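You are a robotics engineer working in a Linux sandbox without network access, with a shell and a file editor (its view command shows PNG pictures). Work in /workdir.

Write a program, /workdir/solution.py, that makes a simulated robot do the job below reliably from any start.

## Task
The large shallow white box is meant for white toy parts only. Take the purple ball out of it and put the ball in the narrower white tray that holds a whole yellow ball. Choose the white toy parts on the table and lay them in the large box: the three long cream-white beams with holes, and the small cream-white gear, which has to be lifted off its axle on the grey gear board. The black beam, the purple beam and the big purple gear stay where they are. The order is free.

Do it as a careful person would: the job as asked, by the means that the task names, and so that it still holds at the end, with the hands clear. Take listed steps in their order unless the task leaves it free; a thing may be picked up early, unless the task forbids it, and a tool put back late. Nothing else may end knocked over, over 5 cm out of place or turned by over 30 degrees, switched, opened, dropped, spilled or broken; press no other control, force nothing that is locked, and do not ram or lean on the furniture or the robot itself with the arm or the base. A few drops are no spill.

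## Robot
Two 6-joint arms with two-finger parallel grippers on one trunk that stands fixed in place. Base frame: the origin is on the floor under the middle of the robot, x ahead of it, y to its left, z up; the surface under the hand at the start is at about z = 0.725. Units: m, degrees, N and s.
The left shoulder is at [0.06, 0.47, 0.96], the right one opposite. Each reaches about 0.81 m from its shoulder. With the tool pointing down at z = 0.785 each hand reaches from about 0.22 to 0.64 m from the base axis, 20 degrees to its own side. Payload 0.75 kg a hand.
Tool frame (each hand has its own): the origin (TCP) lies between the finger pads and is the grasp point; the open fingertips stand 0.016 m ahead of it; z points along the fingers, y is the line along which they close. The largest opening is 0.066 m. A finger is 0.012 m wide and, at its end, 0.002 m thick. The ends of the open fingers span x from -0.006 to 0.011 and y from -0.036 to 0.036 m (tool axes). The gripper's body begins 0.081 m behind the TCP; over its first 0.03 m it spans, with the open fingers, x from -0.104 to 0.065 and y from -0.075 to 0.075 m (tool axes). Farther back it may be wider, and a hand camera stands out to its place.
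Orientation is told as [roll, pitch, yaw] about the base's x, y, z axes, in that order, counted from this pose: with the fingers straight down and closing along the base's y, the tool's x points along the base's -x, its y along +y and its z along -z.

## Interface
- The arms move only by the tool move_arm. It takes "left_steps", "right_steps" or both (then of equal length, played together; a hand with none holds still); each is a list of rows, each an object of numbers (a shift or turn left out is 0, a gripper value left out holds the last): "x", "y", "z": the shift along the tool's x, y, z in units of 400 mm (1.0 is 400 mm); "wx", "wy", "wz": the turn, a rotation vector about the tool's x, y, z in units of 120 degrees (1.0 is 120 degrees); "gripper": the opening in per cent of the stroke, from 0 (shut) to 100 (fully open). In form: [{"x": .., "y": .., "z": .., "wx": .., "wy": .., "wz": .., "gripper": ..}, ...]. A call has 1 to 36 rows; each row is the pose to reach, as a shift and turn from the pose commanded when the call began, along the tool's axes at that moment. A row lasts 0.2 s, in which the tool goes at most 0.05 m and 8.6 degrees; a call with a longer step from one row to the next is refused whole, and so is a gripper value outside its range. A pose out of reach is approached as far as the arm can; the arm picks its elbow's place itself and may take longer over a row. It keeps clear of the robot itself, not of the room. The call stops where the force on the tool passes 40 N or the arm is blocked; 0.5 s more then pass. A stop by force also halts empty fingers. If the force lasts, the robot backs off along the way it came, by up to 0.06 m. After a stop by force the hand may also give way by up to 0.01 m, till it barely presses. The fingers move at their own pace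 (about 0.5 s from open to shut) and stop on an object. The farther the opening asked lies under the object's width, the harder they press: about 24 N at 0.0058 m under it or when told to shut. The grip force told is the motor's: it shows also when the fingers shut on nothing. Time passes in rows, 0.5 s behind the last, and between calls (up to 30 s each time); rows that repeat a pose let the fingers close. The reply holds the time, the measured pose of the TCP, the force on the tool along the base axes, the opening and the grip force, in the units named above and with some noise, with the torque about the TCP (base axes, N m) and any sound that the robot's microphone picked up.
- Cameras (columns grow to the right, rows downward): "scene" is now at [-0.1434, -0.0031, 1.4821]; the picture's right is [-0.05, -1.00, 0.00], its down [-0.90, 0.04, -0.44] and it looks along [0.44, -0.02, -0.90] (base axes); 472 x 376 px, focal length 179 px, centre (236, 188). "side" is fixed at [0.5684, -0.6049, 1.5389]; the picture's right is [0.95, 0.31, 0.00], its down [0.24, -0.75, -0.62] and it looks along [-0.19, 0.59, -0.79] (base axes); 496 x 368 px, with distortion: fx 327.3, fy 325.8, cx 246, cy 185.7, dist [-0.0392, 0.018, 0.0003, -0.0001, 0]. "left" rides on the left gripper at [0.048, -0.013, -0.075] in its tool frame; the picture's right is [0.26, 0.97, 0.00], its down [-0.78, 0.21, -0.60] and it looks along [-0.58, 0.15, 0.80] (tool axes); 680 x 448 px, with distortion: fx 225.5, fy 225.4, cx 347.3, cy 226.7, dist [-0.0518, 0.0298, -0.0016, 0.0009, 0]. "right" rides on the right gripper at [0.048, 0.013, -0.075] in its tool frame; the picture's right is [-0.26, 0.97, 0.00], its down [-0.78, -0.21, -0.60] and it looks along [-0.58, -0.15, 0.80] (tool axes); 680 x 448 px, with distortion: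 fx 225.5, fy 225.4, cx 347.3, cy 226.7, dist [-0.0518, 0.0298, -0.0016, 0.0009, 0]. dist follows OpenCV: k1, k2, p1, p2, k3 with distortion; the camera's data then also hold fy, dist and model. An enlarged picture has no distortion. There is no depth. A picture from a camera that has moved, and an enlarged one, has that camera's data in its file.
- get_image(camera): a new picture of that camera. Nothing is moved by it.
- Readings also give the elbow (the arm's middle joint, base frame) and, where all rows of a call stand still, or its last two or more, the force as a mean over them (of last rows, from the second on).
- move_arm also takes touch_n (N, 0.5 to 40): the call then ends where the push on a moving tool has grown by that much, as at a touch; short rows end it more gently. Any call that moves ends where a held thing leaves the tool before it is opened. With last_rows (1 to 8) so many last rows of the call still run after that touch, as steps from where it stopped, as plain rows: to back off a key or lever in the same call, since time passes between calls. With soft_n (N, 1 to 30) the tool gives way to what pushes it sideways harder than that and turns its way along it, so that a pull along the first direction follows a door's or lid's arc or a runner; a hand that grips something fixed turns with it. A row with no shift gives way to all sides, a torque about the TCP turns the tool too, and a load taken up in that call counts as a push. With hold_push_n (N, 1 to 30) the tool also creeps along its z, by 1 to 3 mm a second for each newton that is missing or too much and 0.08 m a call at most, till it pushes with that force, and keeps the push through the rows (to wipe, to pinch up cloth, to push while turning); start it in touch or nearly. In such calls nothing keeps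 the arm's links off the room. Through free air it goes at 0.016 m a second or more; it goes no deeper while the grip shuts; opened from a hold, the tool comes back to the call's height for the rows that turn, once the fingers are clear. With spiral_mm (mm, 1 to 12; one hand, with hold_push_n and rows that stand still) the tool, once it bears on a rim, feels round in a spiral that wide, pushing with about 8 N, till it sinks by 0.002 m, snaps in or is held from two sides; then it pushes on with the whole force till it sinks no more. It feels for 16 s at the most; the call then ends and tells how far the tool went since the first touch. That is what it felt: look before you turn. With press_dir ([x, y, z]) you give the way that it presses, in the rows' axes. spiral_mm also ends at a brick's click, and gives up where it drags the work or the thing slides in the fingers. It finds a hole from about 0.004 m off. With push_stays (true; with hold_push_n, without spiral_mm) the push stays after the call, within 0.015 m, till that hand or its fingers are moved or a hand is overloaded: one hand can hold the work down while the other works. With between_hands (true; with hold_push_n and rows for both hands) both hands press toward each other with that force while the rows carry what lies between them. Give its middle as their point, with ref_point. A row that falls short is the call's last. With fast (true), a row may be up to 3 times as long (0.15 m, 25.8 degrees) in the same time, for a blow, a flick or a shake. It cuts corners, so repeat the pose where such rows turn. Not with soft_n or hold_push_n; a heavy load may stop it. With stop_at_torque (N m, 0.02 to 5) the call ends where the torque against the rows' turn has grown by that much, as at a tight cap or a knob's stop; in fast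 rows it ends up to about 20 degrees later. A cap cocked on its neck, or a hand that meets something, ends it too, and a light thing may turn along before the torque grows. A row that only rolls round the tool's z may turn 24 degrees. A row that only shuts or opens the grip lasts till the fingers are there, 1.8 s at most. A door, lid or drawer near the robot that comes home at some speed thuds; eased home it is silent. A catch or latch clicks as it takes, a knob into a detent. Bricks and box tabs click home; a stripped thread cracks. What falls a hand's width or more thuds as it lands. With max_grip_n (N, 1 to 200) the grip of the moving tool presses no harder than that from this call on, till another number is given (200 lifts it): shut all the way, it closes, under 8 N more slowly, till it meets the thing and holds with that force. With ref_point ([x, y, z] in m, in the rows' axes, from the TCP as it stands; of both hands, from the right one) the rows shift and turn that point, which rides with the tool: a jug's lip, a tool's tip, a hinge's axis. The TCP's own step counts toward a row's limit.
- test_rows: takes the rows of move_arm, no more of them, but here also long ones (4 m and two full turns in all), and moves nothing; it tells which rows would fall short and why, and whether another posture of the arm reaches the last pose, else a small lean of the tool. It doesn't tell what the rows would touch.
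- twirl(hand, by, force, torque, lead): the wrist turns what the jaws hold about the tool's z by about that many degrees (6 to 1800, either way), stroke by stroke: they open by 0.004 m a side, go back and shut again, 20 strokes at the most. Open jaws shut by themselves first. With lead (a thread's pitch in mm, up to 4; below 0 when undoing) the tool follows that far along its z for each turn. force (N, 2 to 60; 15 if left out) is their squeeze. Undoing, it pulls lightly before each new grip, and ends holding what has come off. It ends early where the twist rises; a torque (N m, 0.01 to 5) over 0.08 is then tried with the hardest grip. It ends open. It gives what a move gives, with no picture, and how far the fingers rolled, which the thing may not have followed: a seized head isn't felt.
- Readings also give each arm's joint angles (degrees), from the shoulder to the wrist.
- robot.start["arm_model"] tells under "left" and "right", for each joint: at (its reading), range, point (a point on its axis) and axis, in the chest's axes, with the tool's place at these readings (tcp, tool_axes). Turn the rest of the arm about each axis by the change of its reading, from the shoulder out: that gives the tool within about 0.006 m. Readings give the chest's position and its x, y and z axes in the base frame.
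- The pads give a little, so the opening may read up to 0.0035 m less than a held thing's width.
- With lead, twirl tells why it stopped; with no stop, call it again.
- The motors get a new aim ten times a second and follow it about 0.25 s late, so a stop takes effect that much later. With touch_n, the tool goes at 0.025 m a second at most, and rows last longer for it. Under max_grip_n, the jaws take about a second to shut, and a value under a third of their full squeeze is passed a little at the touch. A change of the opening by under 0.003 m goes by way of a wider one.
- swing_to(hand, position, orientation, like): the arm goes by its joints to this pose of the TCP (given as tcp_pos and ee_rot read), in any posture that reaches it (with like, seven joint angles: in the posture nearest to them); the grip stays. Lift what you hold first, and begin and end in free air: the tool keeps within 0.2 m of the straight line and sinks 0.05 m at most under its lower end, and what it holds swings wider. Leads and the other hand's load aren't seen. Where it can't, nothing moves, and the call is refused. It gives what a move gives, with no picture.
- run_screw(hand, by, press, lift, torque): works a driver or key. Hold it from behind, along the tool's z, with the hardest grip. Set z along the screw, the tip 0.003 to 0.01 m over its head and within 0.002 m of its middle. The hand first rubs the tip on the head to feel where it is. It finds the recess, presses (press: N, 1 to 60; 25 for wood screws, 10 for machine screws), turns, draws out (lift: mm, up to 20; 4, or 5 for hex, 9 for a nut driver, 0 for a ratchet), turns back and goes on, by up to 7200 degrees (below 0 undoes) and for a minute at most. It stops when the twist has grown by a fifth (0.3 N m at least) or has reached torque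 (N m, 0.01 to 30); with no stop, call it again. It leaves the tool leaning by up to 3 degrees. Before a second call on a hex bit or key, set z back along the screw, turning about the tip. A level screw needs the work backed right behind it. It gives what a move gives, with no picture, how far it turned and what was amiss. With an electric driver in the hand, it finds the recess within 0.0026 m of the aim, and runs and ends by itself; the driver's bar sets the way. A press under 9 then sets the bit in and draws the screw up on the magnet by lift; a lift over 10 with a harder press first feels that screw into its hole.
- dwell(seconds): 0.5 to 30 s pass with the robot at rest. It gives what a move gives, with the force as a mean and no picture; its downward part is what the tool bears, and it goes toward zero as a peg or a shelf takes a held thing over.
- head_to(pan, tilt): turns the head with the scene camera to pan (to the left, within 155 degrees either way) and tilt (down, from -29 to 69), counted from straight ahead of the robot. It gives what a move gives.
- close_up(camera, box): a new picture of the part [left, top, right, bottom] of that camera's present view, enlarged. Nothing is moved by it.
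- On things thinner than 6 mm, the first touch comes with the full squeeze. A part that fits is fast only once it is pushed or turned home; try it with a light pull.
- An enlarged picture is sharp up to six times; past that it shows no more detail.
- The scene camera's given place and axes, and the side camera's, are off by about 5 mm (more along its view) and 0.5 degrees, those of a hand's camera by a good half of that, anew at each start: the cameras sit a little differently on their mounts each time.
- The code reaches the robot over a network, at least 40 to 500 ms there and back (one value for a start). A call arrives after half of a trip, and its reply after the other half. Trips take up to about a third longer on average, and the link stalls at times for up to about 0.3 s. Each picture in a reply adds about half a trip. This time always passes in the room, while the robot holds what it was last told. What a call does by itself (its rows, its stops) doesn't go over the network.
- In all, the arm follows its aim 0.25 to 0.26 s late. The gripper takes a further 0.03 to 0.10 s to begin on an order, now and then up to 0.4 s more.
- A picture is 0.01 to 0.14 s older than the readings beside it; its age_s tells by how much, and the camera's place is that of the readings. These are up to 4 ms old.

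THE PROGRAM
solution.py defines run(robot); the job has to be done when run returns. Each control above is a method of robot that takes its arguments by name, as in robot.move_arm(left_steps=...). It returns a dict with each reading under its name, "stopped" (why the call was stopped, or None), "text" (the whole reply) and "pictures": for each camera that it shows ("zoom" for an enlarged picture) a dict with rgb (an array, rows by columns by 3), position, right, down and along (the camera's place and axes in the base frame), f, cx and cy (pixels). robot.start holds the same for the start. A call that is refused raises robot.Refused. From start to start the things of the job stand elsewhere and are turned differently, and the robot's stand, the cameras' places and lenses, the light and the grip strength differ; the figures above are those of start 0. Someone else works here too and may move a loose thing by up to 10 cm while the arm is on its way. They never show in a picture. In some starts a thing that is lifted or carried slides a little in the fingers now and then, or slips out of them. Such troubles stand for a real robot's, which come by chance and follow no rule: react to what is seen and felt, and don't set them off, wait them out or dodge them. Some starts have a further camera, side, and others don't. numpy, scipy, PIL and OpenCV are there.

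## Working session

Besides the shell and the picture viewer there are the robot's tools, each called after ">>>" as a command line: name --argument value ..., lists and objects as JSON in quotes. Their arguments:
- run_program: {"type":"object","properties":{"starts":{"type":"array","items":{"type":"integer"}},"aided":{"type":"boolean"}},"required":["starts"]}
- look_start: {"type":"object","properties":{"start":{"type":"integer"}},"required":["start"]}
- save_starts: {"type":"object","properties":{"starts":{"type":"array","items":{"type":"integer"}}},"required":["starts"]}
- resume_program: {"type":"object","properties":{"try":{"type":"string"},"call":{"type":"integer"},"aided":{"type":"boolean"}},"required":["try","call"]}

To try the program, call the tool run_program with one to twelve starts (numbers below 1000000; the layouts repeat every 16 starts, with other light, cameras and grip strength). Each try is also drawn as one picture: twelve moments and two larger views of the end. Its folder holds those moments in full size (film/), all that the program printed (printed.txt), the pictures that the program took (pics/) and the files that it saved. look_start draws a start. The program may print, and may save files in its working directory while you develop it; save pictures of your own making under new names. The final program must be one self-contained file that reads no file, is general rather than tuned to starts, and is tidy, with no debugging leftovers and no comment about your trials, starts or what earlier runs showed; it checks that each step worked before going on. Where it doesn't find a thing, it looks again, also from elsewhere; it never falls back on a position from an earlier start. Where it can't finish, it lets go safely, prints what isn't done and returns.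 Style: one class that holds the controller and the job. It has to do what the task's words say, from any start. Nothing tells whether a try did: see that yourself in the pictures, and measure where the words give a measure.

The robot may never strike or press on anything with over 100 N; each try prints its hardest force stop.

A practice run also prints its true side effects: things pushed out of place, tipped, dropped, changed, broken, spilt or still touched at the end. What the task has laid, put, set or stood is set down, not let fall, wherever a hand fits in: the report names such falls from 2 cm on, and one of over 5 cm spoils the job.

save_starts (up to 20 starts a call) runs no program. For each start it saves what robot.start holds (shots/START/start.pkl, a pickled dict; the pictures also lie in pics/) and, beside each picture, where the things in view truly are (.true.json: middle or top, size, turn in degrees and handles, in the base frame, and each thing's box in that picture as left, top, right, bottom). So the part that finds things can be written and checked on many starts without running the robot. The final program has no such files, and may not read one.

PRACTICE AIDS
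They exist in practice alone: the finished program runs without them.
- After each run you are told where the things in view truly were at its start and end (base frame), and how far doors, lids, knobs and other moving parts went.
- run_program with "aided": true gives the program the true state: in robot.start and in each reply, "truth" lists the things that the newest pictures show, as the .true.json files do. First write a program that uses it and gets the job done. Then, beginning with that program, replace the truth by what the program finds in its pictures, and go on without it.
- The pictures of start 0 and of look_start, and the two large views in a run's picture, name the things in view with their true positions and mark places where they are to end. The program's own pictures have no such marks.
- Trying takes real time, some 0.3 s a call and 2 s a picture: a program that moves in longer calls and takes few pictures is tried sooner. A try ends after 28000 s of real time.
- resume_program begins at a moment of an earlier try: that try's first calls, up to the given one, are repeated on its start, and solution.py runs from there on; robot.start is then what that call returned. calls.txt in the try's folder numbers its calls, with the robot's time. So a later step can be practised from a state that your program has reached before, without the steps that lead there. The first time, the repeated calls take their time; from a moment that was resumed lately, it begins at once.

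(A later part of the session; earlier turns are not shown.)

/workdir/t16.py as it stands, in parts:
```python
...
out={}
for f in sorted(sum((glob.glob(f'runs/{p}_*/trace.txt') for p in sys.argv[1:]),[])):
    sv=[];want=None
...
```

>>> run_program --starts '[2,14,18,30,20,23,25,28,31,33,38,40]' --aided true

```text
start 2: the program ran to its end; ended at 258 s after 195 calls; force stops 0; side effects: none; picture: runs/017_start2/film.png
truly, at the start (base frame, m): plastic ball middle [0.368, -0.12, 0.755], turned -90.0 degrees; white ball tray top [0.556, 0.153, 0.728], turned 71.0 degrees; long kit beam middle [0.296, -0.37, 0.729], turned -115.0 degrees; white empty parts tray top [0.368, -0.12, 0.728], turned -90.0 degrees; long kit beam middle [0.606, -0.369, 0.729], turned 152.0 degrees; long kit beam middle [0.448, -0.35, 0.729], turned -90.0 degrees; small gear middle [0.64, -0.155, 0.758], turned -90.0 degrees; long kit beam middle [0.358, -0.35, 0.729], turned -90.0 degrees; plastic ball middle [0.521, 0.099, 0.755], turned 73.0 degrees; empty parts tray middle [0.368, -0.12, 0.74], turned -90.0 degrees; ball tray middle [0.556, 0.153, 0.742], turned 71.0 degrees; big gear middle [0.64, -0.105, 0.758], turned -90.0 degrees; gear board middle [0.64, -0.13, 0.747], turned -90.0 degrees; printer power switch middle [0.57, 0.341, 0.791], turned to 24.0 degrees (shut 0.0, open 24.0)
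truly, at the end (base frame, m): plastic ball middle [0.559, 0.187, 0.755], turned -37.0 degrees; white ball tray top [0.557, 0.152, 0.728], turned 71.0 degrees; long kit beam middle [0.448, -0.141, 0.733], turned -88.0 degrees; white empty parts tray top [0.37, -0.115, 0.728], turned -89.0 degrees; long kit beam middle [0.316, -0.112, 0.733], turned -88.0 degrees; long kit beam middle [0.351, -0.132, 0.733], turned -88.0 degrees; small gear middle [0.409, -0.061, 0.732], turned -164.0 degrees; long kit beam middle [0.358, -0.35, 0.729], turned -90.0 degrees; printer front flap middle [0.57, 0.525, 0.935], turned to -0.0 degrees (shut 0.0, open 88.0); funnel middle [0.37, 0.59, 0.787], turned -90.0 degrees; printer power switch middle [0.57, 0.341, 0.791], turned to 24.0 degrees (shut 0.0, open 24.0)
truly, parts that move: printer power switch turns from 0 (shut) to 24 (open) degrees: 24 at the start, 24 to 24 on the way, 24 at the end; printer front flap turns from 0 (shut) to 88 (open) degrees: -0 at the start, -0 to -0 on the way, -0 at the end

start 14: the program ran to its end; ended at 266 s after 195 calls; force stops 0; side effects: none; picture: runs/017_start14/film.png
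truly, at the start (base frame, m): plastic ball middle [0.43, -0.068, 0.755], turned -90.0 degrees; white ball tray top [0.605, 0.187, 0.728], turned -84.0 degrees; long kit beam middle [0.308, -0.321, 0.729], turned 118.0 degrees; white empty parts tray top [0.43, -0.068, 0.728], turned -90.0 degrees; long kit beam middle [0.632, -0.296, 0.729], turned -102.0 degrees; long kit beam middle [0.523, -0.274, 0.729], turned 67.0 degrees; small gear middle [0.64, -0.155, 0.758], turned -90.0 degrees; long kit beam middle [0.42, -0.298, 0.729], turned -90.0 degrees; empty parts tray middle [0.43, -0.068, 0.74], turned -90.0 degrees
truly, at the end (base frame, m): plastic ball middle [0.601, 0.145, 0.755], turned -63.0 degrees; white ball tray top [0.605, 0.187, 0.728], turned -84.0 degrees; long kit beam middle [0.375, -0.076, 0.733], turned 90.0 degrees; white empty parts tray top [0.43, -0.066, 0.728], turned -90.0 degrees; long kit beam middle [0.418, -0.061, 0.733], turned -89.0 degrees; long kit beam middle [0.505, -0.09, 0.733], turned 88.0 degrees; small gear middle [0.472, -0.014, 0.732], turned -142.0 degrees; printer front flap middle [0.57, 0.525, 0.935], turned to -0.0 degrees (shut 0.0, open 88.0); funnel middle [0.37, 0.59, 0.787], turned -90.0 degrees; long kit beam middle [0.42, -0.298, 0.729], turned -90.0 degrees; print key middle [0.674, 0.377, 1.151], slid to -0.0 (shut 0.0, open 0.002); stop key middle [0.676, 0.344, 1.151], slid to -0.0 (shut 0.0, open 0.002); printer power switch middle [0.57, 0.341, 0.791], turned to 24.0 degrees (shut 0.0, open 24.0)
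truly, parts that move: printer front flap turns from 0 (shut) to 88 (open) degrees: -0 at the start, -0 to -0 on the way, -0 at the end; print key slides from 0 (shut) to 2 (open) mm: -0 at the start, -0 to -0 on the way, -0 at the end; stop key slides from 0 (shut) to 2 (open) mm: -0 at the start, -0 to -0 on the way, -0 at the end; printer power switch turns from 0 (shut) to 24 (open) degrees: 24 at the start, 24 to 24 on the way, 24 at the end; printer paper drawer slides from 0 (shut) to 310 (open) mm: 0 at the start, 0 to 0 on the way, 0 at the end

start 18: the program ran to its end; ended at 282 s after 200 calls; force stops 0; side effects: none; picture: runs/017_start18/film.png
truly, at the start (base frame, m): plastic ball middle [0.368, -0.12, 0.755], turned -90.0 degrees; white ball tray top [0.556, 0.153, 0.728], turned 71.0 degrees; long kit beam middle [0.296, -0.37, 0.729], turned -115.0 degrees; white empty parts tray top [0.368, -0.12, 0.728], turned -90.0 degrees; long kit beam middle [0.606, -0.369, 0.729], turned 152.0 degrees; long kit beam middle [0.448, -0.35, 0.729], turned -90.0 degrees; small gear middle [0.64, -0.155, 0.758], turned -90.0 degrees; empty parts tray middle [0.368, -0.12, 0.74], turned -90.0 degrees; long kit beam middle [0.358, -0.35, 0.729], turned -90.0 degrees; plastic ball middle [0.521, 0.099, 0.755], turned 73.0 degrees; ball tray middle [0.556, 0.153, 0.742], turned 71.0 degrees; big gear middle [0.64, -0.105, 0.758], turned -90.0 degrees; gear board middle [0.64, -0.13, 0.747], turned -90.0 degrees
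truly, at the end (base frame, m): plastic ball middle [0.562, 0.184, 0.755], turned -36.0 degrees; white ball tray top [0.556, 0.153, 0.728], turned 71.0 degrees; long kit beam middle [0.374, -0.013, 0.733], turned -179.0 degrees; white empty parts tray top [0.371, -0.112, 0.728], turned -89.0 degrees; long kit beam middle [0.315, -0.105, 0.733], turned -89.0 degrees; long kit beam middle [0.352, -0.122, 0.733], turned -89.0 degrees; small gear middle [0.412, -0.06, 0.732], turned -163.0 degrees; long kit beam middle [0.358, -0.35, 0.729], turned -90.0 degrees; printer front flap middle [0.57, 0.525, 0.935], turned to -0.0 degrees (shut 0.0, open 88.0); funnel middle [0.37, 0.59, 0.787], turned -90.0 degrees; print key middle [0.674, 0.377, 1.151], slid to -0.0 (shut 0.0, open 0.002); printer power switch middle [0.57, 0.341, 0.791], turned to 24.0 degrees (shut 0.0, open 24.0); stop key middle [0.676, 0.344, 1.151], slid to -0.0 (shut 0.0, open 0.002)
truly, parts that move: printer front flap turns from 0 (shut) to 88 (open) degrees: -0 at the start, -0 to -0 on the way, -0 at the end; print key slides from 0 (shut) to 2 (open) mm: -0 at the start, -0 to -0 on the way, -0 at the end; stop key slides from 0 (shut) to 2 (open) mm: -0 at the start, -0 to -0 on the way, -0 at the end; printer power switch turns from 0 (shut) to 24 (open) degrees: 24 at the start, 24 to 24 on the way, 24 at the end

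start 30: the program ran to its end; ended at 263 s after 199 calls; force stops 0; side effects: none; picture: runs/017_start30/film.png
truly, at the start (base frame, m): plastic ball middle [0.43, -0.068, 0.755], turned -90.0 degrees; white ball tray top [0.605, 0.187, 0.728], turned -84.0 degrees; long kit beam middle [0.308, -0.321, 0.729], turned 118.0 degrees; white empty parts tray top [0.43, -0.068, 0.728], turned -90.0 degrees; long kit beam middle [0.632, -0.296, 0.729], turned -102.0 degrees; long kit beam middle [0.523, -0.274, 0.729], turned 66.0 degrees; small gear middle [0.64, -0.155, 0.758], turned -90.0 degrees; long kit beam middle [0.42, -0.298, 0.729], turned -90.0 degrees; empty parts tray middle [0.43, -0.068, 0.74], turned -90.0 degrees; ball tray middle [0.605, 0.187, 0.742], turned -84.0 degrees; big gear middle [0.64, -0.105, 0.758], turned -90.0 degrees; gear board middle [0.64, -0.13, 0.747], turned -90.0 degrees; plastic ball middle [0.614, 0.251, 0.755], turned -82.0 degrees
truly, at the end (base frame, m): plastic ball middle [0.602, 0.147, 0.755], turned -62.0 degrees; white ball tray top [0.606, 0.187, 0.728], turned -84.0 degrees; long kit beam middle [0.375, -0.076, 0.733], turned 92.0 degrees; white empty parts tray top [0.427, -0.064, 0.728], turned -89.0 degrees; long kit beam middle [0.424, 0.02, 0.733], turned -179.0 degrees; long kit beam middle [0.417, -0.063, 0.733], turned 92.0 degrees; small gear middle [0.472, -0.017, 0.732], turned -142.0 degrees; printer front flap middle [0.57, 0.525, 0.935], turned to -0.0 degrees (shut 0.0, open 88.0); funnel middle [0.37, 0.59, 0.787], turned -90.0 degrees; long kit beam middle [0.42, -0.298, 0.729], turned -90.0 degrees; print key middle [0.674, 0.377, 1.151], slid to -0.0 (shut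 0.0, open 0.002); stop key middle [0.676, 0.344, 1.151], slid to -0.0 (shut 0.0, open 0.002)
truly, parts that move: printer front flap turns from 0 (shut) to 88 (open) degrees: -0 at the start, -0 to -0 on the way, -0 at the end; print key slides from 0 (shut) to 2 (open) mm: -0 at the start, -0 to -0 on the way, -0 at the end; stop key slides from 0 (shut) to 2 (open) mm: -0 at the start, -0 to -0 on the way, -0 at the end; printer power switch turns from 0 (shut) to 24 (open) degrees: 24 at the start, 24 to 24 on the way, 24 at the end; printer paper drawer slides from 0 (shut) to 310 (open) mm: 0 at the start, 0 to 0 on the way, 0 at the end

start 20: the program ran to its end; ended at 276 s after 214 calls; force stops 0; side effects: none; picture: runs/017_start20/film.png
truly, at the start (base frame, m): plastic ball middle [0.255, 0.156, 0.755], turned -45.0 degrees; white ball tray top [0.297, 0.479, 0.728], turned 3.0 degrees; long kit beam middle [0.385, -0.071, 0.729], turned -61.0 degrees; white empty parts tray top [0.255, 0.156, 0.728], turned -45.0 degrees; long kit beam middle [0.532, 0.176, 0.729], turned 18.0 degrees; long kit beam middle [0.474, 0.049, 0.729], turned -45.0 degrees; small gear middle [0.492, 0.343, 0.758], turned -45.0 degrees; long kit beam middle [0.41, -0.014, 0.729], turned -45.0 degrees; empty parts tray middle [0.255, 0.156, 0.74], turned -45.0 degrees; big gear middle [0.456, 0.379, 0.758], turned -45.0 degrees; plastic ball middle [0.234, 0.492, 0.755], turned 5.0 degrees; ball tray middle [0.297, 0.479, 0.742], turned 3.0 degrees; gear board middle [0.474, 0.361, 0.747], turned -45.0 degrees; long kit beam middle [0.523, 0.495, 0.729], turned -55.0 degrees
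truly, at the end (base frame, m): plastic ball middle [0.325, 0.482, 0.755], turned -27.0 degrees; white ball tray top [0.298, 0.479, 0.728], turned 3.0 degrees; long kit beam middle [0.257, 0.102, 0.733], turned -47.0 degrees; white empty parts tray top [0.257, 0.155, 0.728], turned -45.0 degrees; long kit beam middle [0.257, 0.135, 0.733], turned -48.0 degrees; long kit beam middle [0.322, 0.186, 0.733], turned -49.0 degrees; small gear middle [0.321, 0.145, 0.732], turned -69.0 degrees; plastic ball middle [0.234, 0.491, 0.755], turned 5.0 degrees; ball tray middle [0.298, 0.479, 0.742], turned 3.0 degrees; big gear middle [0.457, 0.378, 0.758], turned -45.0 degrees; gear board middle [0.475, 0.361, 0.747], turned -45.0 degrees; empty parts tray middle [0.257, 0.155, 0.74], turned -45.0 degrees

start 23: the program ran to its end; ended at 268 s after 194 calls; force stops 0; side effects: none; picture: runs/017_start23/film.png
truly, at the start (base frame, m): plastic ball middle [0.268, 0.169, 0.755], turned -45.0 degrees; white ball tray top [0.295, 0.475, 0.728], turned -61.0 degrees; long kit beam middle [0.368, -0.048, 0.729], turned 141.0 degrees; white empty parts tray top [0.268, 0.169, 0.728], turned -45.0 degrees; long kit beam middle [0.631, 0.176, 0.729], turned 13.0 degrees; long kit beam middle [0.487, 0.063, 0.729], turned -45.0 degrees; small gear middle [0.492, 0.343, 0.758], turned -45.0 degrees; big gear middle [0.456, 0.379, 0.758], turned -45.0 degrees; ball tray middle [0.295, 0.475, 0.742], turned -61.0 degrees; plastic ball middle [0.278, 0.537, 0.755], turned -59.0 degrees; gear board middle [0.474, 0.361, 0.747], turned -45.0 degrees; long kit beam middle [0.523, 0.495, 0.729], turned -55.0 degrees; long kit beam middle [0.424, -0.001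, 0.729], turned -45.0 degrees; empty parts tray middle [0.268, 0.169, 0.74], turned -45.0 degrees; sponge middle [0.728, 0.304, 0.741]
truly, at the end (base frame, m): plastic ball middle [0.306, 0.433, 0.755], turned -1.0 degrees; white ball tray top [0.295, 0.475, 0.728], turned -61.0 degrees; long kit beam middle [0.337, 0.201, 0.734], turned 134.0 degrees; white empty parts tray top [0.271, 0.17, 0.728], turned -45.0 degrees; long kit beam middle [0.264, 0.14, 0.733], turned 138.0 degrees; long kit beam middle [0.282, 0.151, 0.733], turned -47.0 degrees; small gear middle [0.337, 0.155, 0.732], turned -68.0 degrees; plastic ball middle [0.278, 0.537, 0.755], turned -59.0 degrees; ball tray middle [0.295, 0.475, 0.742], turned -61.0 degrees; big gear middle [0.456, 0.378, 0.758], turned -45.0 degrees; gear board middle [0.474, 0.36, 0.747], turned -45.0 degrees; empty parts tray middle [0.271, 0.17, 0.74], turned -45.0 degrees; long kit beam middle [0.523, 0.495, 0.729], turned -55.0 degrees

start 25: the program ran to its end; ended at 357 s after 201 calls; force stops 0; side effects: none; picture: runs/017_start25/film.png
truly, at the start (base frame, m): plastic ball middle [0.38, -0.062, 0.755], turned -90.0 degrees; white ball tray top [0.577, 0.238, 0.728], turned 54.0 degrees; long kit beam middle [0.272, -0.276, 0.729], turned -147.0 degrees; white empty parts tray top [0.38, -0.062, 0.728], turned -90.0 degrees; long kit beam middle [0.565, -0.206, 0.729], turned 85.0 degrees; long kit beam middle [0.514, -0.314, 0.729], turned 6.0 degrees; small gear middle [0.59, -0.055, 0.758], turned -90.0 degrees; long kit beam middle [0.37, -0.292, 0.729], turned -90.0 degrees; empty parts tray middle [0.38, -0.062, 0.74], turned -90.0 degrees; big gear middle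 [0.59, -0.005, 0.758], turned -90.0 degrees; gear board middle [0.59, -0.03, 0.747], turned -90.0 degrees; sponge middle [0.73, -0.25, 0.741]; plastic ball middle [0.528, 0.196, 0.755], turned 56.0 degrees
truly, at the end (base frame, m): plastic ball middle [0.59, 0.255, 0.755], turned -32.0 degrees; white ball tray top [0.577, 0.238, 0.728], turned 54.0 degrees; long kit beam middle [0.362, -0.044, 0.733], turned -90.0 degrees; white empty parts tray top [0.379, -0.061, 0.728], turned -90.0 degrees; long kit beam middle [0.381, -0.144, 0.733], turned 1.0 degrees; long kit beam middle [0.323, -0.056, 0.733], turned 90.0 degrees; small gear middle [0.419, -0.007, 0.732], turned -139.0 degrees; printer front flap middle [0.52, 0.625, 0.935], turned to -0.0 degrees (shut 0.0, open 88.0); stop key middle [0.626, 0.444, 1.151], slid to -0.0 (shut 0.0, open 0.002); long kit beam middle [0.37, -0.292, 0.729], turned -90.0 degrees; funnel middle [0.32, 0.69, 0.787], turned -90.0 degrees
truly, parts that move: printer front flap turns from 0 (shut) to 88 (open) degrees: -0 at the start, -0 to -0 on the way, -0 at the end; stop key slides from 0 (shut) to 2 (open) mm: -0 at the start, -0 to -0 on the way, -0 at the end; printer power switch turns from 0 (shut) to 24 (open) degrees: 24 at the start, 24 to 24 on the way, 24 at the end; printer paper drawer slides from 0 (shut) to 310 (open) mm: 0 at the start, 0 to 0 on the way, 0 at the end

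start 28: the program ran to its end; ended at 331 s after 201 calls; force stops 0; side effects: none; picture: runs/017_start28/film.png
truly, at the start (base frame, m): plastic ball middle [0.389, -0.12, 0.755], turned -90.0 degrees; white ball tray top [0.533, 0.122, 0.728], turned 173.0 degrees; long kit beam middle [0.33, -0.357, 0.729], turned 91.0 degrees; white empty parts tray top [0.389, -0.12, 0.728], turned -90.0 degrees; long kit beam middle [0.592, -0.357, 0.729], turned -154.0 degrees; long kit beam middle [0.469, -0.35, 0.729], turned -90.0 degrees; small gear middle [0.64, -0.155, 0.758], turned -90.0 degrees; empty parts tray middle [0.389, -0.12, 0.74], turned -90.0 degrees; long kit beam middle [0.379, -0.35, 0.729], turned -90.0 degrees; ball tray middle [0.533, 0.122, 0.742], turned 173.0 degrees; plastic ball middle [0.593, 0.098, 0.755], turned 175.0 degrees; big gear middle [0.64, -0.105, 0.758], turned -90.0 degrees; gear board middle [0.64, -0.13, 0.747], turned -90.0 degrees
truly, at the end (base frame, m): plastic ball middle [0.486, 0.126, 0.755], turned -63.0 degrees; white ball tray top [0.534, 0.121, 0.728], turned 173.0 degrees; long kit beam middle [0.336, -0.115, 0.733], turned 91.0 degrees; white empty parts tray top [0.39, -0.114, 0.728], turned -89.0 degrees; long kit beam middle [0.369, -0.132, 0.733], turned -89.0 degrees; long kit beam middle [0.463, -0.135, 0.733], turned -89.0 degrees; small gear middle [0.425, -0.057, 0.732], turned -162.0 degrees; long kit beam middle [0.379, -0.35, 0.729], turned -90.0 degrees; printer front flap middle [0.57, 0.525, 0.935], turned to -0.0 degrees (shut 0.0, open 88.0); funnel middle [0.37, 0.59, 0.787], turned -90.0 degrees; printer power switch middle [0.57, 0.341, 0.791], turned to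 24.0 degrees (shut 0.0, open 24.0)
truly, parts that move: printer front flap turns from 0 (shut) to 88 (open) degrees: -0 at the start, -0 to -0 on the way, -0 at the end; printer power switch turns from 0 (shut) to 24 (open) degrees: 24 at the start, 24 to 24 on the way, 24 at the end

start 31: the program ran to its end; ended at 297 s after 205 calls; force stops 0; side effects: none; picture: runs/017_start31/film.png
truly, at the start (base frame, m): plastic ball middle [0.38, -0.027, 0.755], turned -90.0 degrees; white ball tray top [0.454, 0.25, 0.728], turned 176.0 degrees; long kit beam middle [0.241, -0.306, 0.729], turned -29.0 degrees; white empty parts tray top [0.38, -0.027, 0.728], turned -90.0 degrees; long kit beam middle [0.647, -0.195, 0.729], turned -159.0 degrees; long kit beam middle [0.494, -0.292, 0.729], turned 68.0 degrees; small gear middle [0.59, -0.105, 0.758], turned -90.0 degrees; empty parts tray middle [0.38, -0.027, 0.74], turned -90.0 degrees; long kit beam middle [0.37, -0.257, 0.729], turned -90.0 degrees; plastic ball middle [0.516, 0.23, 0.755], turned 178.0 degrees; ball tray middle [0.454, 0.25, 0.742], turned 176.0 degrees; big gear middle [0.59, -0.055, 0.758], turned -90.0 degrees; gear board middle [0.59, -0.08, 0.747], turned -90.0 degrees; printer power switch middle [0.52, 0.391, 0.791], turned to 24.0 degrees (shut 0.0, open 24.0); stop key middle [0.626, 0.394, 1.151], slid to -0.0 (shut 0.0, open 0.002)
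truly, at the end (base frame, m): plastic ball middle [0.432, 0.253, 0.755], turned -64.0 degrees; white ball tray top [0.455, 0.249, 0.728], turned 177.0 degrees; long kit beam middle [0.388, -0.018, 0.733], turned 179.0 degrees; white empty parts tray top [0.38, -0.019, 0.728], turned -90.0 degrees; long kit beam middle [0.38, -0.088, 0.733], turned 179.0 degrees; long kit beam middle [0.375, -0.055, 0.733], turned 0.0 degrees; small gear middle [0.419, 0.031, 0.732], turned -138.0 degrees; printer front flap middle [0.52, 0.575, 0.935], turned to -0.0 degrees (shut 0.0, open 88.0); print key middle [0.624, 0.427, 1.151], slid to -0.0 (shut 0.0, open 0.002); stop key middle [0.626, 0.394, 1.151], slid to -0.0 (shut 0.0, open 0.002); long kit beam middle [0.37, -0.257, 0.729], turned -90.0 degrees; funnel middle [0.32, 0.64, 0.787], turned -90.0 degrees; ball tray middle [0.455, 0.249, 0.742], turned 177.0 degrees
truly, parts that move: printer power switch turns from 0 (shut) to 24 (open) degrees: 24 at the start, 24 to 24 on the way, 24 at the end; stop key slides from 0 (shut) to 2 (open) mm: -0 at the start, -0 to -0 on the way, -0 at the end; printer front flap turns from 0 (shut) to 88 (open) degrees: -0 at the start, -0 to -0 on the way, -0 at the end; print key slides from 0 (shut) to 2 (open) mm: -0 at the start, -0 to -0 on the way, -0 at the end

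start 33: the program ran to its end; ended at 294 s after 201 calls; force stops 0; side effects: none; picture: runs/017_start33/film.png
truly, at the start (base frame, m): plastic ball middle [0.398, -0.12, 0.755], turned -90.0 degrees; white ball tray top [0.613, 0.081, 0.728], turned -88.0 degrees; long kit beam middle [0.268, -0.267, 0.729], turned 92.0 degrees; white empty parts tray top [0.398, -0.12, 0.728], turned -90.0 degrees; long kit beam middle [0.639, -0.307, 0.729], turned 124.0 degrees; long kit beam middle [0.504, -0.364, 0.729], turned -100.0 degrees; small gear middle [0.64, -0.155, 0.758], turned -90.0 degrees; long kit beam middle [0.388, -0.35, 0.729], turned -90.0 degrees; empty parts tray middle [0.398, -0.12, 0.74], turned -90.0 degrees; ball tray middle [0.613, 0.081, 0.742], turned -88.0 degrees; big gear middle [0.64, -0.105, 0.758], turned -90.0 degrees; plastic ball middle [0.627, 0.144, 0.755], turned -87.0 degrees; gear board middle [0.64, -0.13, 0.747], turned -90.0 degrees; printer power switch middle [0.57, 0.341, 0.791], turned to 24.0 degrees (shut 0.0, open 24.0)
truly, at the end (base frame, m): plastic ball middle [0.591, 0.073, 0.755], turned -29.0 degrees; white ball tray top [0.614, 0.08, 0.728], turned -88.0 degrees; long kit beam middle [0.345, -0.125, 0.733], turned 91.0 degrees; white empty parts tray top [0.402, -0.113, 0.728], turned -90.0 degrees; long kit beam middle [0.381, -0.129, 0.733], turned -87.0 degrees; long kit beam middle [0.479, -0.139, 0.733], turned -90.0 degrees; small gear middle [0.437, -0.056, 0.732], turned -164.0 degrees; printer front flap middle [0.57, 0.525, 0.935], turned to -0.0 degrees (shut 0.0, open 88.0); long kit beam middle [0.388, -0.35, 0.729], turned -90.0 degrees; funnel middle [0.37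, 0.59, 0.787], turned -90.0 degrees; printer power switch middle [0.57, 0.341, 0.791], turned to 24.0 degrees (shut 0.0, open 24.0)
truly, parts that move: printer power switch turns from 0 (shut) to 24 (open) degrees: 24 at the start, 24 to 24 on the way, 24 at the end; printer front flap turns from 0 (shut) to 88 (open) degrees: -0 at the start, -0 to -0 on the way, -0 at the end

start 38: the program ran to its end; ended at 365 s after 206 calls; force stops 0; side effects: none; picture: runs/017_start38/film.png
truly, at the start (base frame, m): plastic ball middle [0.378, -0.12, 0.755], turned -90.0 degrees; white ball tray top [0.628, 0.153, 0.728], turned -125.0 degrees; long kit beam middle [0.3, -0.358, 0.729], turned 120.0 degrees; white empty parts tray top [0.378, -0.12, 0.728], turned -90.0 degrees; long kit beam middle [0.65, -0.311, 0.729], turned 63.0 degrees; long kit beam middle [0.51, -0.295, 0.729], turned 92.0 degrees; small gear middle [0.64, -0.155, 0.758], turned -90.0 degrees; long kit beam middle [0.368, -0.35, 0.729], turned -90.0 degrees; empty parts tray middle [0.378, -0.12, 0.74], turned -90.0 degrees; big gear middle [0.64, -0.105, 0.758], turned -90.0 degrees; gear board middle [0.64, -0.13, 0.747], turned -90.0 degrees
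truly, at the end (base frame, m): plastic ball middle [0.618, 0.133, 0.755], turned -59.0 degrees; white ball tray top [0.628, 0.153, 0.728], turned -125.0 degrees; long kit beam middle [0.327, -0.117, 0.733], turned -88.0 degrees; white empty parts tray top [0.379, -0.117, 0.728], turned -90.0 degrees; long kit beam middle [0.361, -0.106, 0.733], turned 92.0 degrees; long kit beam middle [0.382, -0.207, 0.733], turned 2.0 degrees; small gear middle [0.416, -0.054, 0.732], turned -161.0 degrees; long kit beam middle [0.368, -0.35, 0.729], turned -90.0 degrees; printer front flap middle [0.57, 0.525, 0.935], turned to -0.0 degrees (shut 0.0, open 88.0); funnel middle [0.37, 0.59, 0.787], turned -90.0 degrees; print key middle [0.674, 0.377, 1.151], slid to -0.0 (shut 0.0, open 0.002); stop key middle [0.676, 0.344, 1.151], slid to -0.0 (shut 0.0, open 0.002); printer power switch middle [0.57, 0.341, 0.791], turned to 24.0 degrees (shut 0.0, open 24.0)
truly, parts that move: printer front flap turns from 0 (shut) to 88 (open) degrees: -0 at the start, -0 to -0 on the way, -0 at the end; print key slides from 0 (shut) to 2 (open) mm: -0 at the start, -0 to -0 on the way, -0 at the end; stop key slides from 0 (shut) to 2 (open) mm: -0 at the start, -0 to -0 on the way, -0 at the end; printer power switch turns from 0 (shut) to 24 (open) degrees: 24 at the start, 24 to 24 on the way, 24 at the end; printer paper drawer slides from 0 (shut) to 310 (open) mm: 0 at the start, 0 to 0 on the way, 0 at the end

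start 40: the program ran to its end; ended at 322 s after 192 calls; force stops 0; side effects: none; picture: runs/017_start40/film.png
truly, at the start (base frame, m): plastic ball middle [0.257, 0.158, 0.755], turned -45.0 degrees; white ball tray top [0.277, 0.501, 0.728], turned -4.0 degrees; long kit beam middle [0.38, -0.061, 0.729], turned -61.0 degrees; white empty parts tray top [0.257, 0.158, 0.728], turned -45.0 degrees; long kit beam middle [0.619, 0.202, 0.729], turned 90.0 degrees; long kit beam middle [0.477, 0.052, 0.729], turned -45.0 degrees; small gear middle [0.492, 0.343, 0.758], turned -45.0 degrees; long kit beam middle [0.413, -0.011, 0.729], turned -45.0 degrees; empty parts tray middle [0.257, 0.158, 0.74], turned -45.0 degrees; big gear middle [0.456, 0.379, 0.758], turned -45.0 degrees; gear board middle [0.474, 0.361, 0.747], turned -45.0 degrees; ball tray middle [0.277, 0.501, 0.742], turned -4.0 degrees; plastic ball middle [0.216, 0.521, 0.755], turned -2.0 degrees; stop key middle [0.164, 0.721, 1.151], slid to -0.0 (shut 0.0, open 0.002); long kit beam middle [0.523, 0.495, 0.729], turned -55.0 degrees
truly, at the end (base frame, m): plastic ball middle [0.296, 0.494, 0.755], turned 2.0 degrees; white ball tray top [0.277, 0.501, 0.728], turned -4.0 degrees; long kit beam middle [0.282, 0.139, 0.733], turned -139.0 degrees; white empty parts tray top [0.259, 0.156, 0.728], turned -45.0 degrees; long kit beam middle [0.333, 0.086, 0.733], turned 50.0 degrees; long kit beam middle [0.257, 0.16, 0.733], turned -134.0 degrees; small gear middle [0.325, 0.138, 0.732], turned -69.0 degrees; stop key middle [0.164, 0.721, 1.151], slid to -0.0 (shut 0.0, open 0.002); plastic ball middle [0.216, 0.521, 0.755], turned -2.0 degrees; ball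 tray middle [0.277, 0.501, 0.742], turned -4.0 degrees; big gear middle [0.458, 0.379, 0.758], turned -43.0 degrees; printer power switch middle [0.092, 0.644, 0.791], turned to 24.0 degrees (shut 0.0, open 24.0); gear board middle [0.476, 0.361, 0.747], turned -44.0 degrees; empty parts tray middle [0.259, 0.156, 0.74], turned -45.0 degrees
truly, parts that move: stop key slides from 0 (shut) to 2 (open) mm: -0 at the start, -0 to -0 on the way, -0 at the end; printer power switch turns from 0 (shut) to 24 (open) degrees: 24 at the start, 24 to 24 on the way, 24 at the end; printer front flap turns from 0 (shut) to 88 (open) degrees: -0 at the start, -0 to -0 on the way, -0 at the end
```

```bash
cd /workdir && grep -E "MOVED|TROUBLE|CRASH|SCOUT|SOUND|stopped" runs/017_*/trace.txt | sed 's/runs\///; s/\/trace.txt//; s/  */ /g' | cut -c1-150; cat runs/017_*/printed.txt; grep -h BOARD runs/017_*/trace.txt | awk '{printf $3" "}'; echo; grep -h "touch err" runs/017_start{18,31,40}/trace.txt | sed 's/  */ /g' | cut -c1-200; grep -h "PLAN" runs/017_*/trace.txt | awk '{if ($5>6) print}' | sed 's/  */ /g'
```

```text
017_start25: 288.5 SCOUT
017_start33: 238.5 SCOUT
017_start38: 292.5 SCOUT
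0.81 0.84 0.89 0.96 0.95 0.9 0.94 0.79 0.86 0.92 0.93 0.92 
 55.5 touch err [ 1.7 -2.7 4.8] [20.8, -13.9, -7.9] [(6.8, 5.2), (4.8, 7.1), (4.7, 7.4), (4.8, -7.9)]
 117.2 touch err [2. 1.2 2.5] [7.5, 15.1, -8.3] [(6.1, 7.5), (2.8, 6.6), (2.3, 9.1), (2.5, -8.3)]
 151.2 touch err [ 0.3 -0.3 -0.1] [23.1, 3.5, -7.2] [(4.6, 5.8), (2.3, 5.2), (-0.2, 6.6), (-0.4, 10.1), (-0.1, -7.2)]
 170.1 touch err [0.7 1.8 4.3] [10.5, 13.4, -6.1] [(6.4, 5.3), (4.6, 8.6), (4.0, 12.3), (4.3, -6.1)]
 205.3 touch err [ 1.6 0.1 -0.7] [10.6, 4.0, -7.2] [(7.3, 6.0), (4.4, 6.4), (0.9, 6.6), (-0.9, 8.9), (-1.0, 12.7), (-0.7, -7.2)]
 221.4 touch err [0.9 1. 3.2] [11.0, 13.5, -6.7] [(5.9, 5.7), (4.0, 5.9), (2.9, 11.5), (2.8, 15.4), (3.2, -6.7)]
 251.9 touch err [-1.8 -1.1 0.1] [0.7, -0.3, -8.9] [(6.4, 6.0), (2.6, 7.0), (-0.3, 6.3), (-0.8, 18.4), (0.1, -8.9)]
 269.9 touch err [2.6 4. 6.9] [16.0, 20.8, -6.7] [(8.2, 4.5), (7.2, 6.8), (6.7, 10.3), (6.9, -6.7)]
 56.1 touch err [ 0.5 -0. -1.9] [12.9, -6.3, -7.0] [(4.9, 6.2), (1.4, 5.5), (-1.4, 6.1), (-2.1, 11.0), (-1.9, -7.0)]
 113.0 touch err [1. 0. 5.8] [7.7, 14.7, -10.1] [(5.4, 8.0), (5.3, 9.9), (5.8, -10.1)]
 147.7 touch err [-1.9 -0.6 0.7] [24.4, 12.7, -8.3] [(5.2, 5.4), (2.6, 4.3), (0.3, 7.8), (0.1, 11.4), (0.7, -8.3)]
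 165.3 touch err [1.3 3.6 4.9] [4.2, 5.1, -8.5] [(6.8, 6.9), (4.3, 9.8), (4.4, 12.0), (4.9, -8.5)]
 200.6 touch err [ 2.1 -0.4 -1.6] [11.1, 5.6, -5.3] [(7.1, 6.1), (3.7, 5.6), (2.1, 5.9), (-1.8, 8.2), (-1.9, 11.4), (-1.6, -5.3)]
 219.1 touch err [-2. -2. 1.6] [-1.0, -3.8, -6.8] [(5.2, 5.0), (1.4, 5.6), (1.1, 7.7), (1.6, -6.8)]
 253.1 touch err [-0.2 0.9 -1.6] [8.9, 5.7, -11.1] [(7.6, 7.6), (3.9, 8.4), (0.9, 8.6), (-1.9, 12.1), (-2.0, 24.0), (-1.6, -11.1)]
 280.7 touch err [-0.5 2.2 1.4] [5.4, 10.7, -5.3] [(6.8, 7.7), (4.5, 7.8), (1.1, 8.4), (0.9, 11.5), (1.4, -5.3)]
 64.9 touch err [ 4.9 1.8 -2.7] [8.0, -0.7, -9.3] [(6.5, 5.9), (2.5, 6.7), (-0.0, 6.3), (-1.9, 12.7), (-2.9, 19.9), (-2.7, -9.3)]
 114.9 touch err [-0.6 -1.5 0.3] [8.9, -11.7, -9.0] [(6.0, 4.9), (3.0, 5.0), (0.5, 9.3), (0.3, 13.7), (0.3, -9.0)]
 156.8 touch err [-0.3 0.1 -1.4] [7.3, -11.6, -7.7] [(5.5, 5.8), (3.7, 6.1), (0.7, 6.0), (-1.5, 7.2), (-1.5, 10.0), (-1.4, -7.7)]
 178.7 touch err [ 0.4 -0.9 2.1] [9.1, -9.8, -9.0] [(5.5, 6.5), (2.9, 6.0), (2.0, 9.6), (2.1, -9.0)]
 219.8 touch err [-2. 2.8 -0.2] [-3.2, 2.9, -6.2] [(3.2, 3.7), (1.5, 5.4), (-0.2, 8.6), (-0.3, 10.9), (-0.2, -6.2)]
 242.7 touch err [ 3.8 -3.1 1.7] [8.1, -8.4, -10.6] [(7.0, 5.7), (4.5, 6.2), (2.2, 9.2), (1.5, 13.4), (1.7, -10.6)]
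 285.0 touch err [-0.6 1.1 -0.6] [4.5, -1.7, -7.8] [(4.3, 4.3), (1.5, 4.6), (-0.6, 8.0), (-0.6, 10.7), (-0.6, -7.8)]
 304.7 touch err [ 1.7 -3.9 5.1] [9.6, -11.0, -8.8] [(8.5, 6.6), (5.6, 6.3), (4.8, 8.8), (5.1, -8.8)]
 59.3 PLAN gear box 7.64 right [-0.001 -0.002 0.005] pitch 32 roll -10 head 89
 71.8 PLAN gear box 8.55 right [-0.001 -0.001 0.006] pitch 28 roll -11 head 89
 65.5 PLAN gear box 13.18 right [-0.001 -0.002 0.005] pitch 36 roll -10 head 83
 78.7 PLAN gear box 8.38 right [-0.001 -0.002 0.005] pitch 32 roll -10 head 88
 59.7 PLAN gear box 8.6 right [-0.001 -0.002 0.005] pitch 32 roll -10 head 89
 71.1 PLAN gear box 8.59 right [-0.001 -0.002 0.005] pitch 32 roll -10 head 89
 204.5 PLAN beam box 6.9 right [ 0.009 -0.017 0.017] pitch 20 roll 0 head 119
 218.5 PLAN beam box 12.74 right [ 0.01 -0.018 0.017] pitch 25 roll 0 head 119
 217.6 PLAN beam box 7.97 left [-0.01 0.012 0.017] pitch 5 roll -7 head -45
 84.1 PLAN gear box 9.03 right [-0.001 -0.002 0.005] pitch 36 roll -10 head 93
 100.0 PLAN gear box 8.99 right [-0.001 -0.002 0.005] pitch 40 roll -9 head 93
 74.6 PLAN gear box 9.32 right [-0.001 -0.002 0.005] pitch 32 roll -10 head 90
 90.1 PLAN gear box 10.04 right [-0.001 -0.002 0.005] pitch 36 roll -10 head 90
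 58.1 PLAN gear box 6.67 right [-0.001 -0.001 0.006] pitch 28 roll -11 head 89
 68.5 PLAN gear box 8.13 right [-0.001 -0.001 0.006] pitch 28 roll -11 head 89
 212.3 PLAN beam box 6.06 right [-0.008 -0.033 0.017] pitch 20 roll 0 head 77
 68.6 PLAN gear box 7.48 right [-0.001 -0.002 0.005] pitch 32 roll -10 head 89
 82.2 PLAN gear box 9.04 right [-0.001 -0.001 0.005] pitch 32 roll -10 head 84
 245.7 PLAN beam box 6.39 right [-0.001 0. 0.017] pitch 0 roll -7 head 81
 81.8 PLAN gear box 9.68 right [-0.001 -0.002 0.005] pitch 32 roll -10 head 87
 98.5 PLAN gear box 10.43 right [-0.001 -0.002 0.005] pitch 32 roll -10 head 87
 301.7 PLAN beam box 6.46 right [-0.001 -0.015 0.017] pitch 0 roll -7 head 92
 257.6 PLAN beam box 7.47 left [-0.003 0.004 0.018] pitch 20 roll 13 head -90
```

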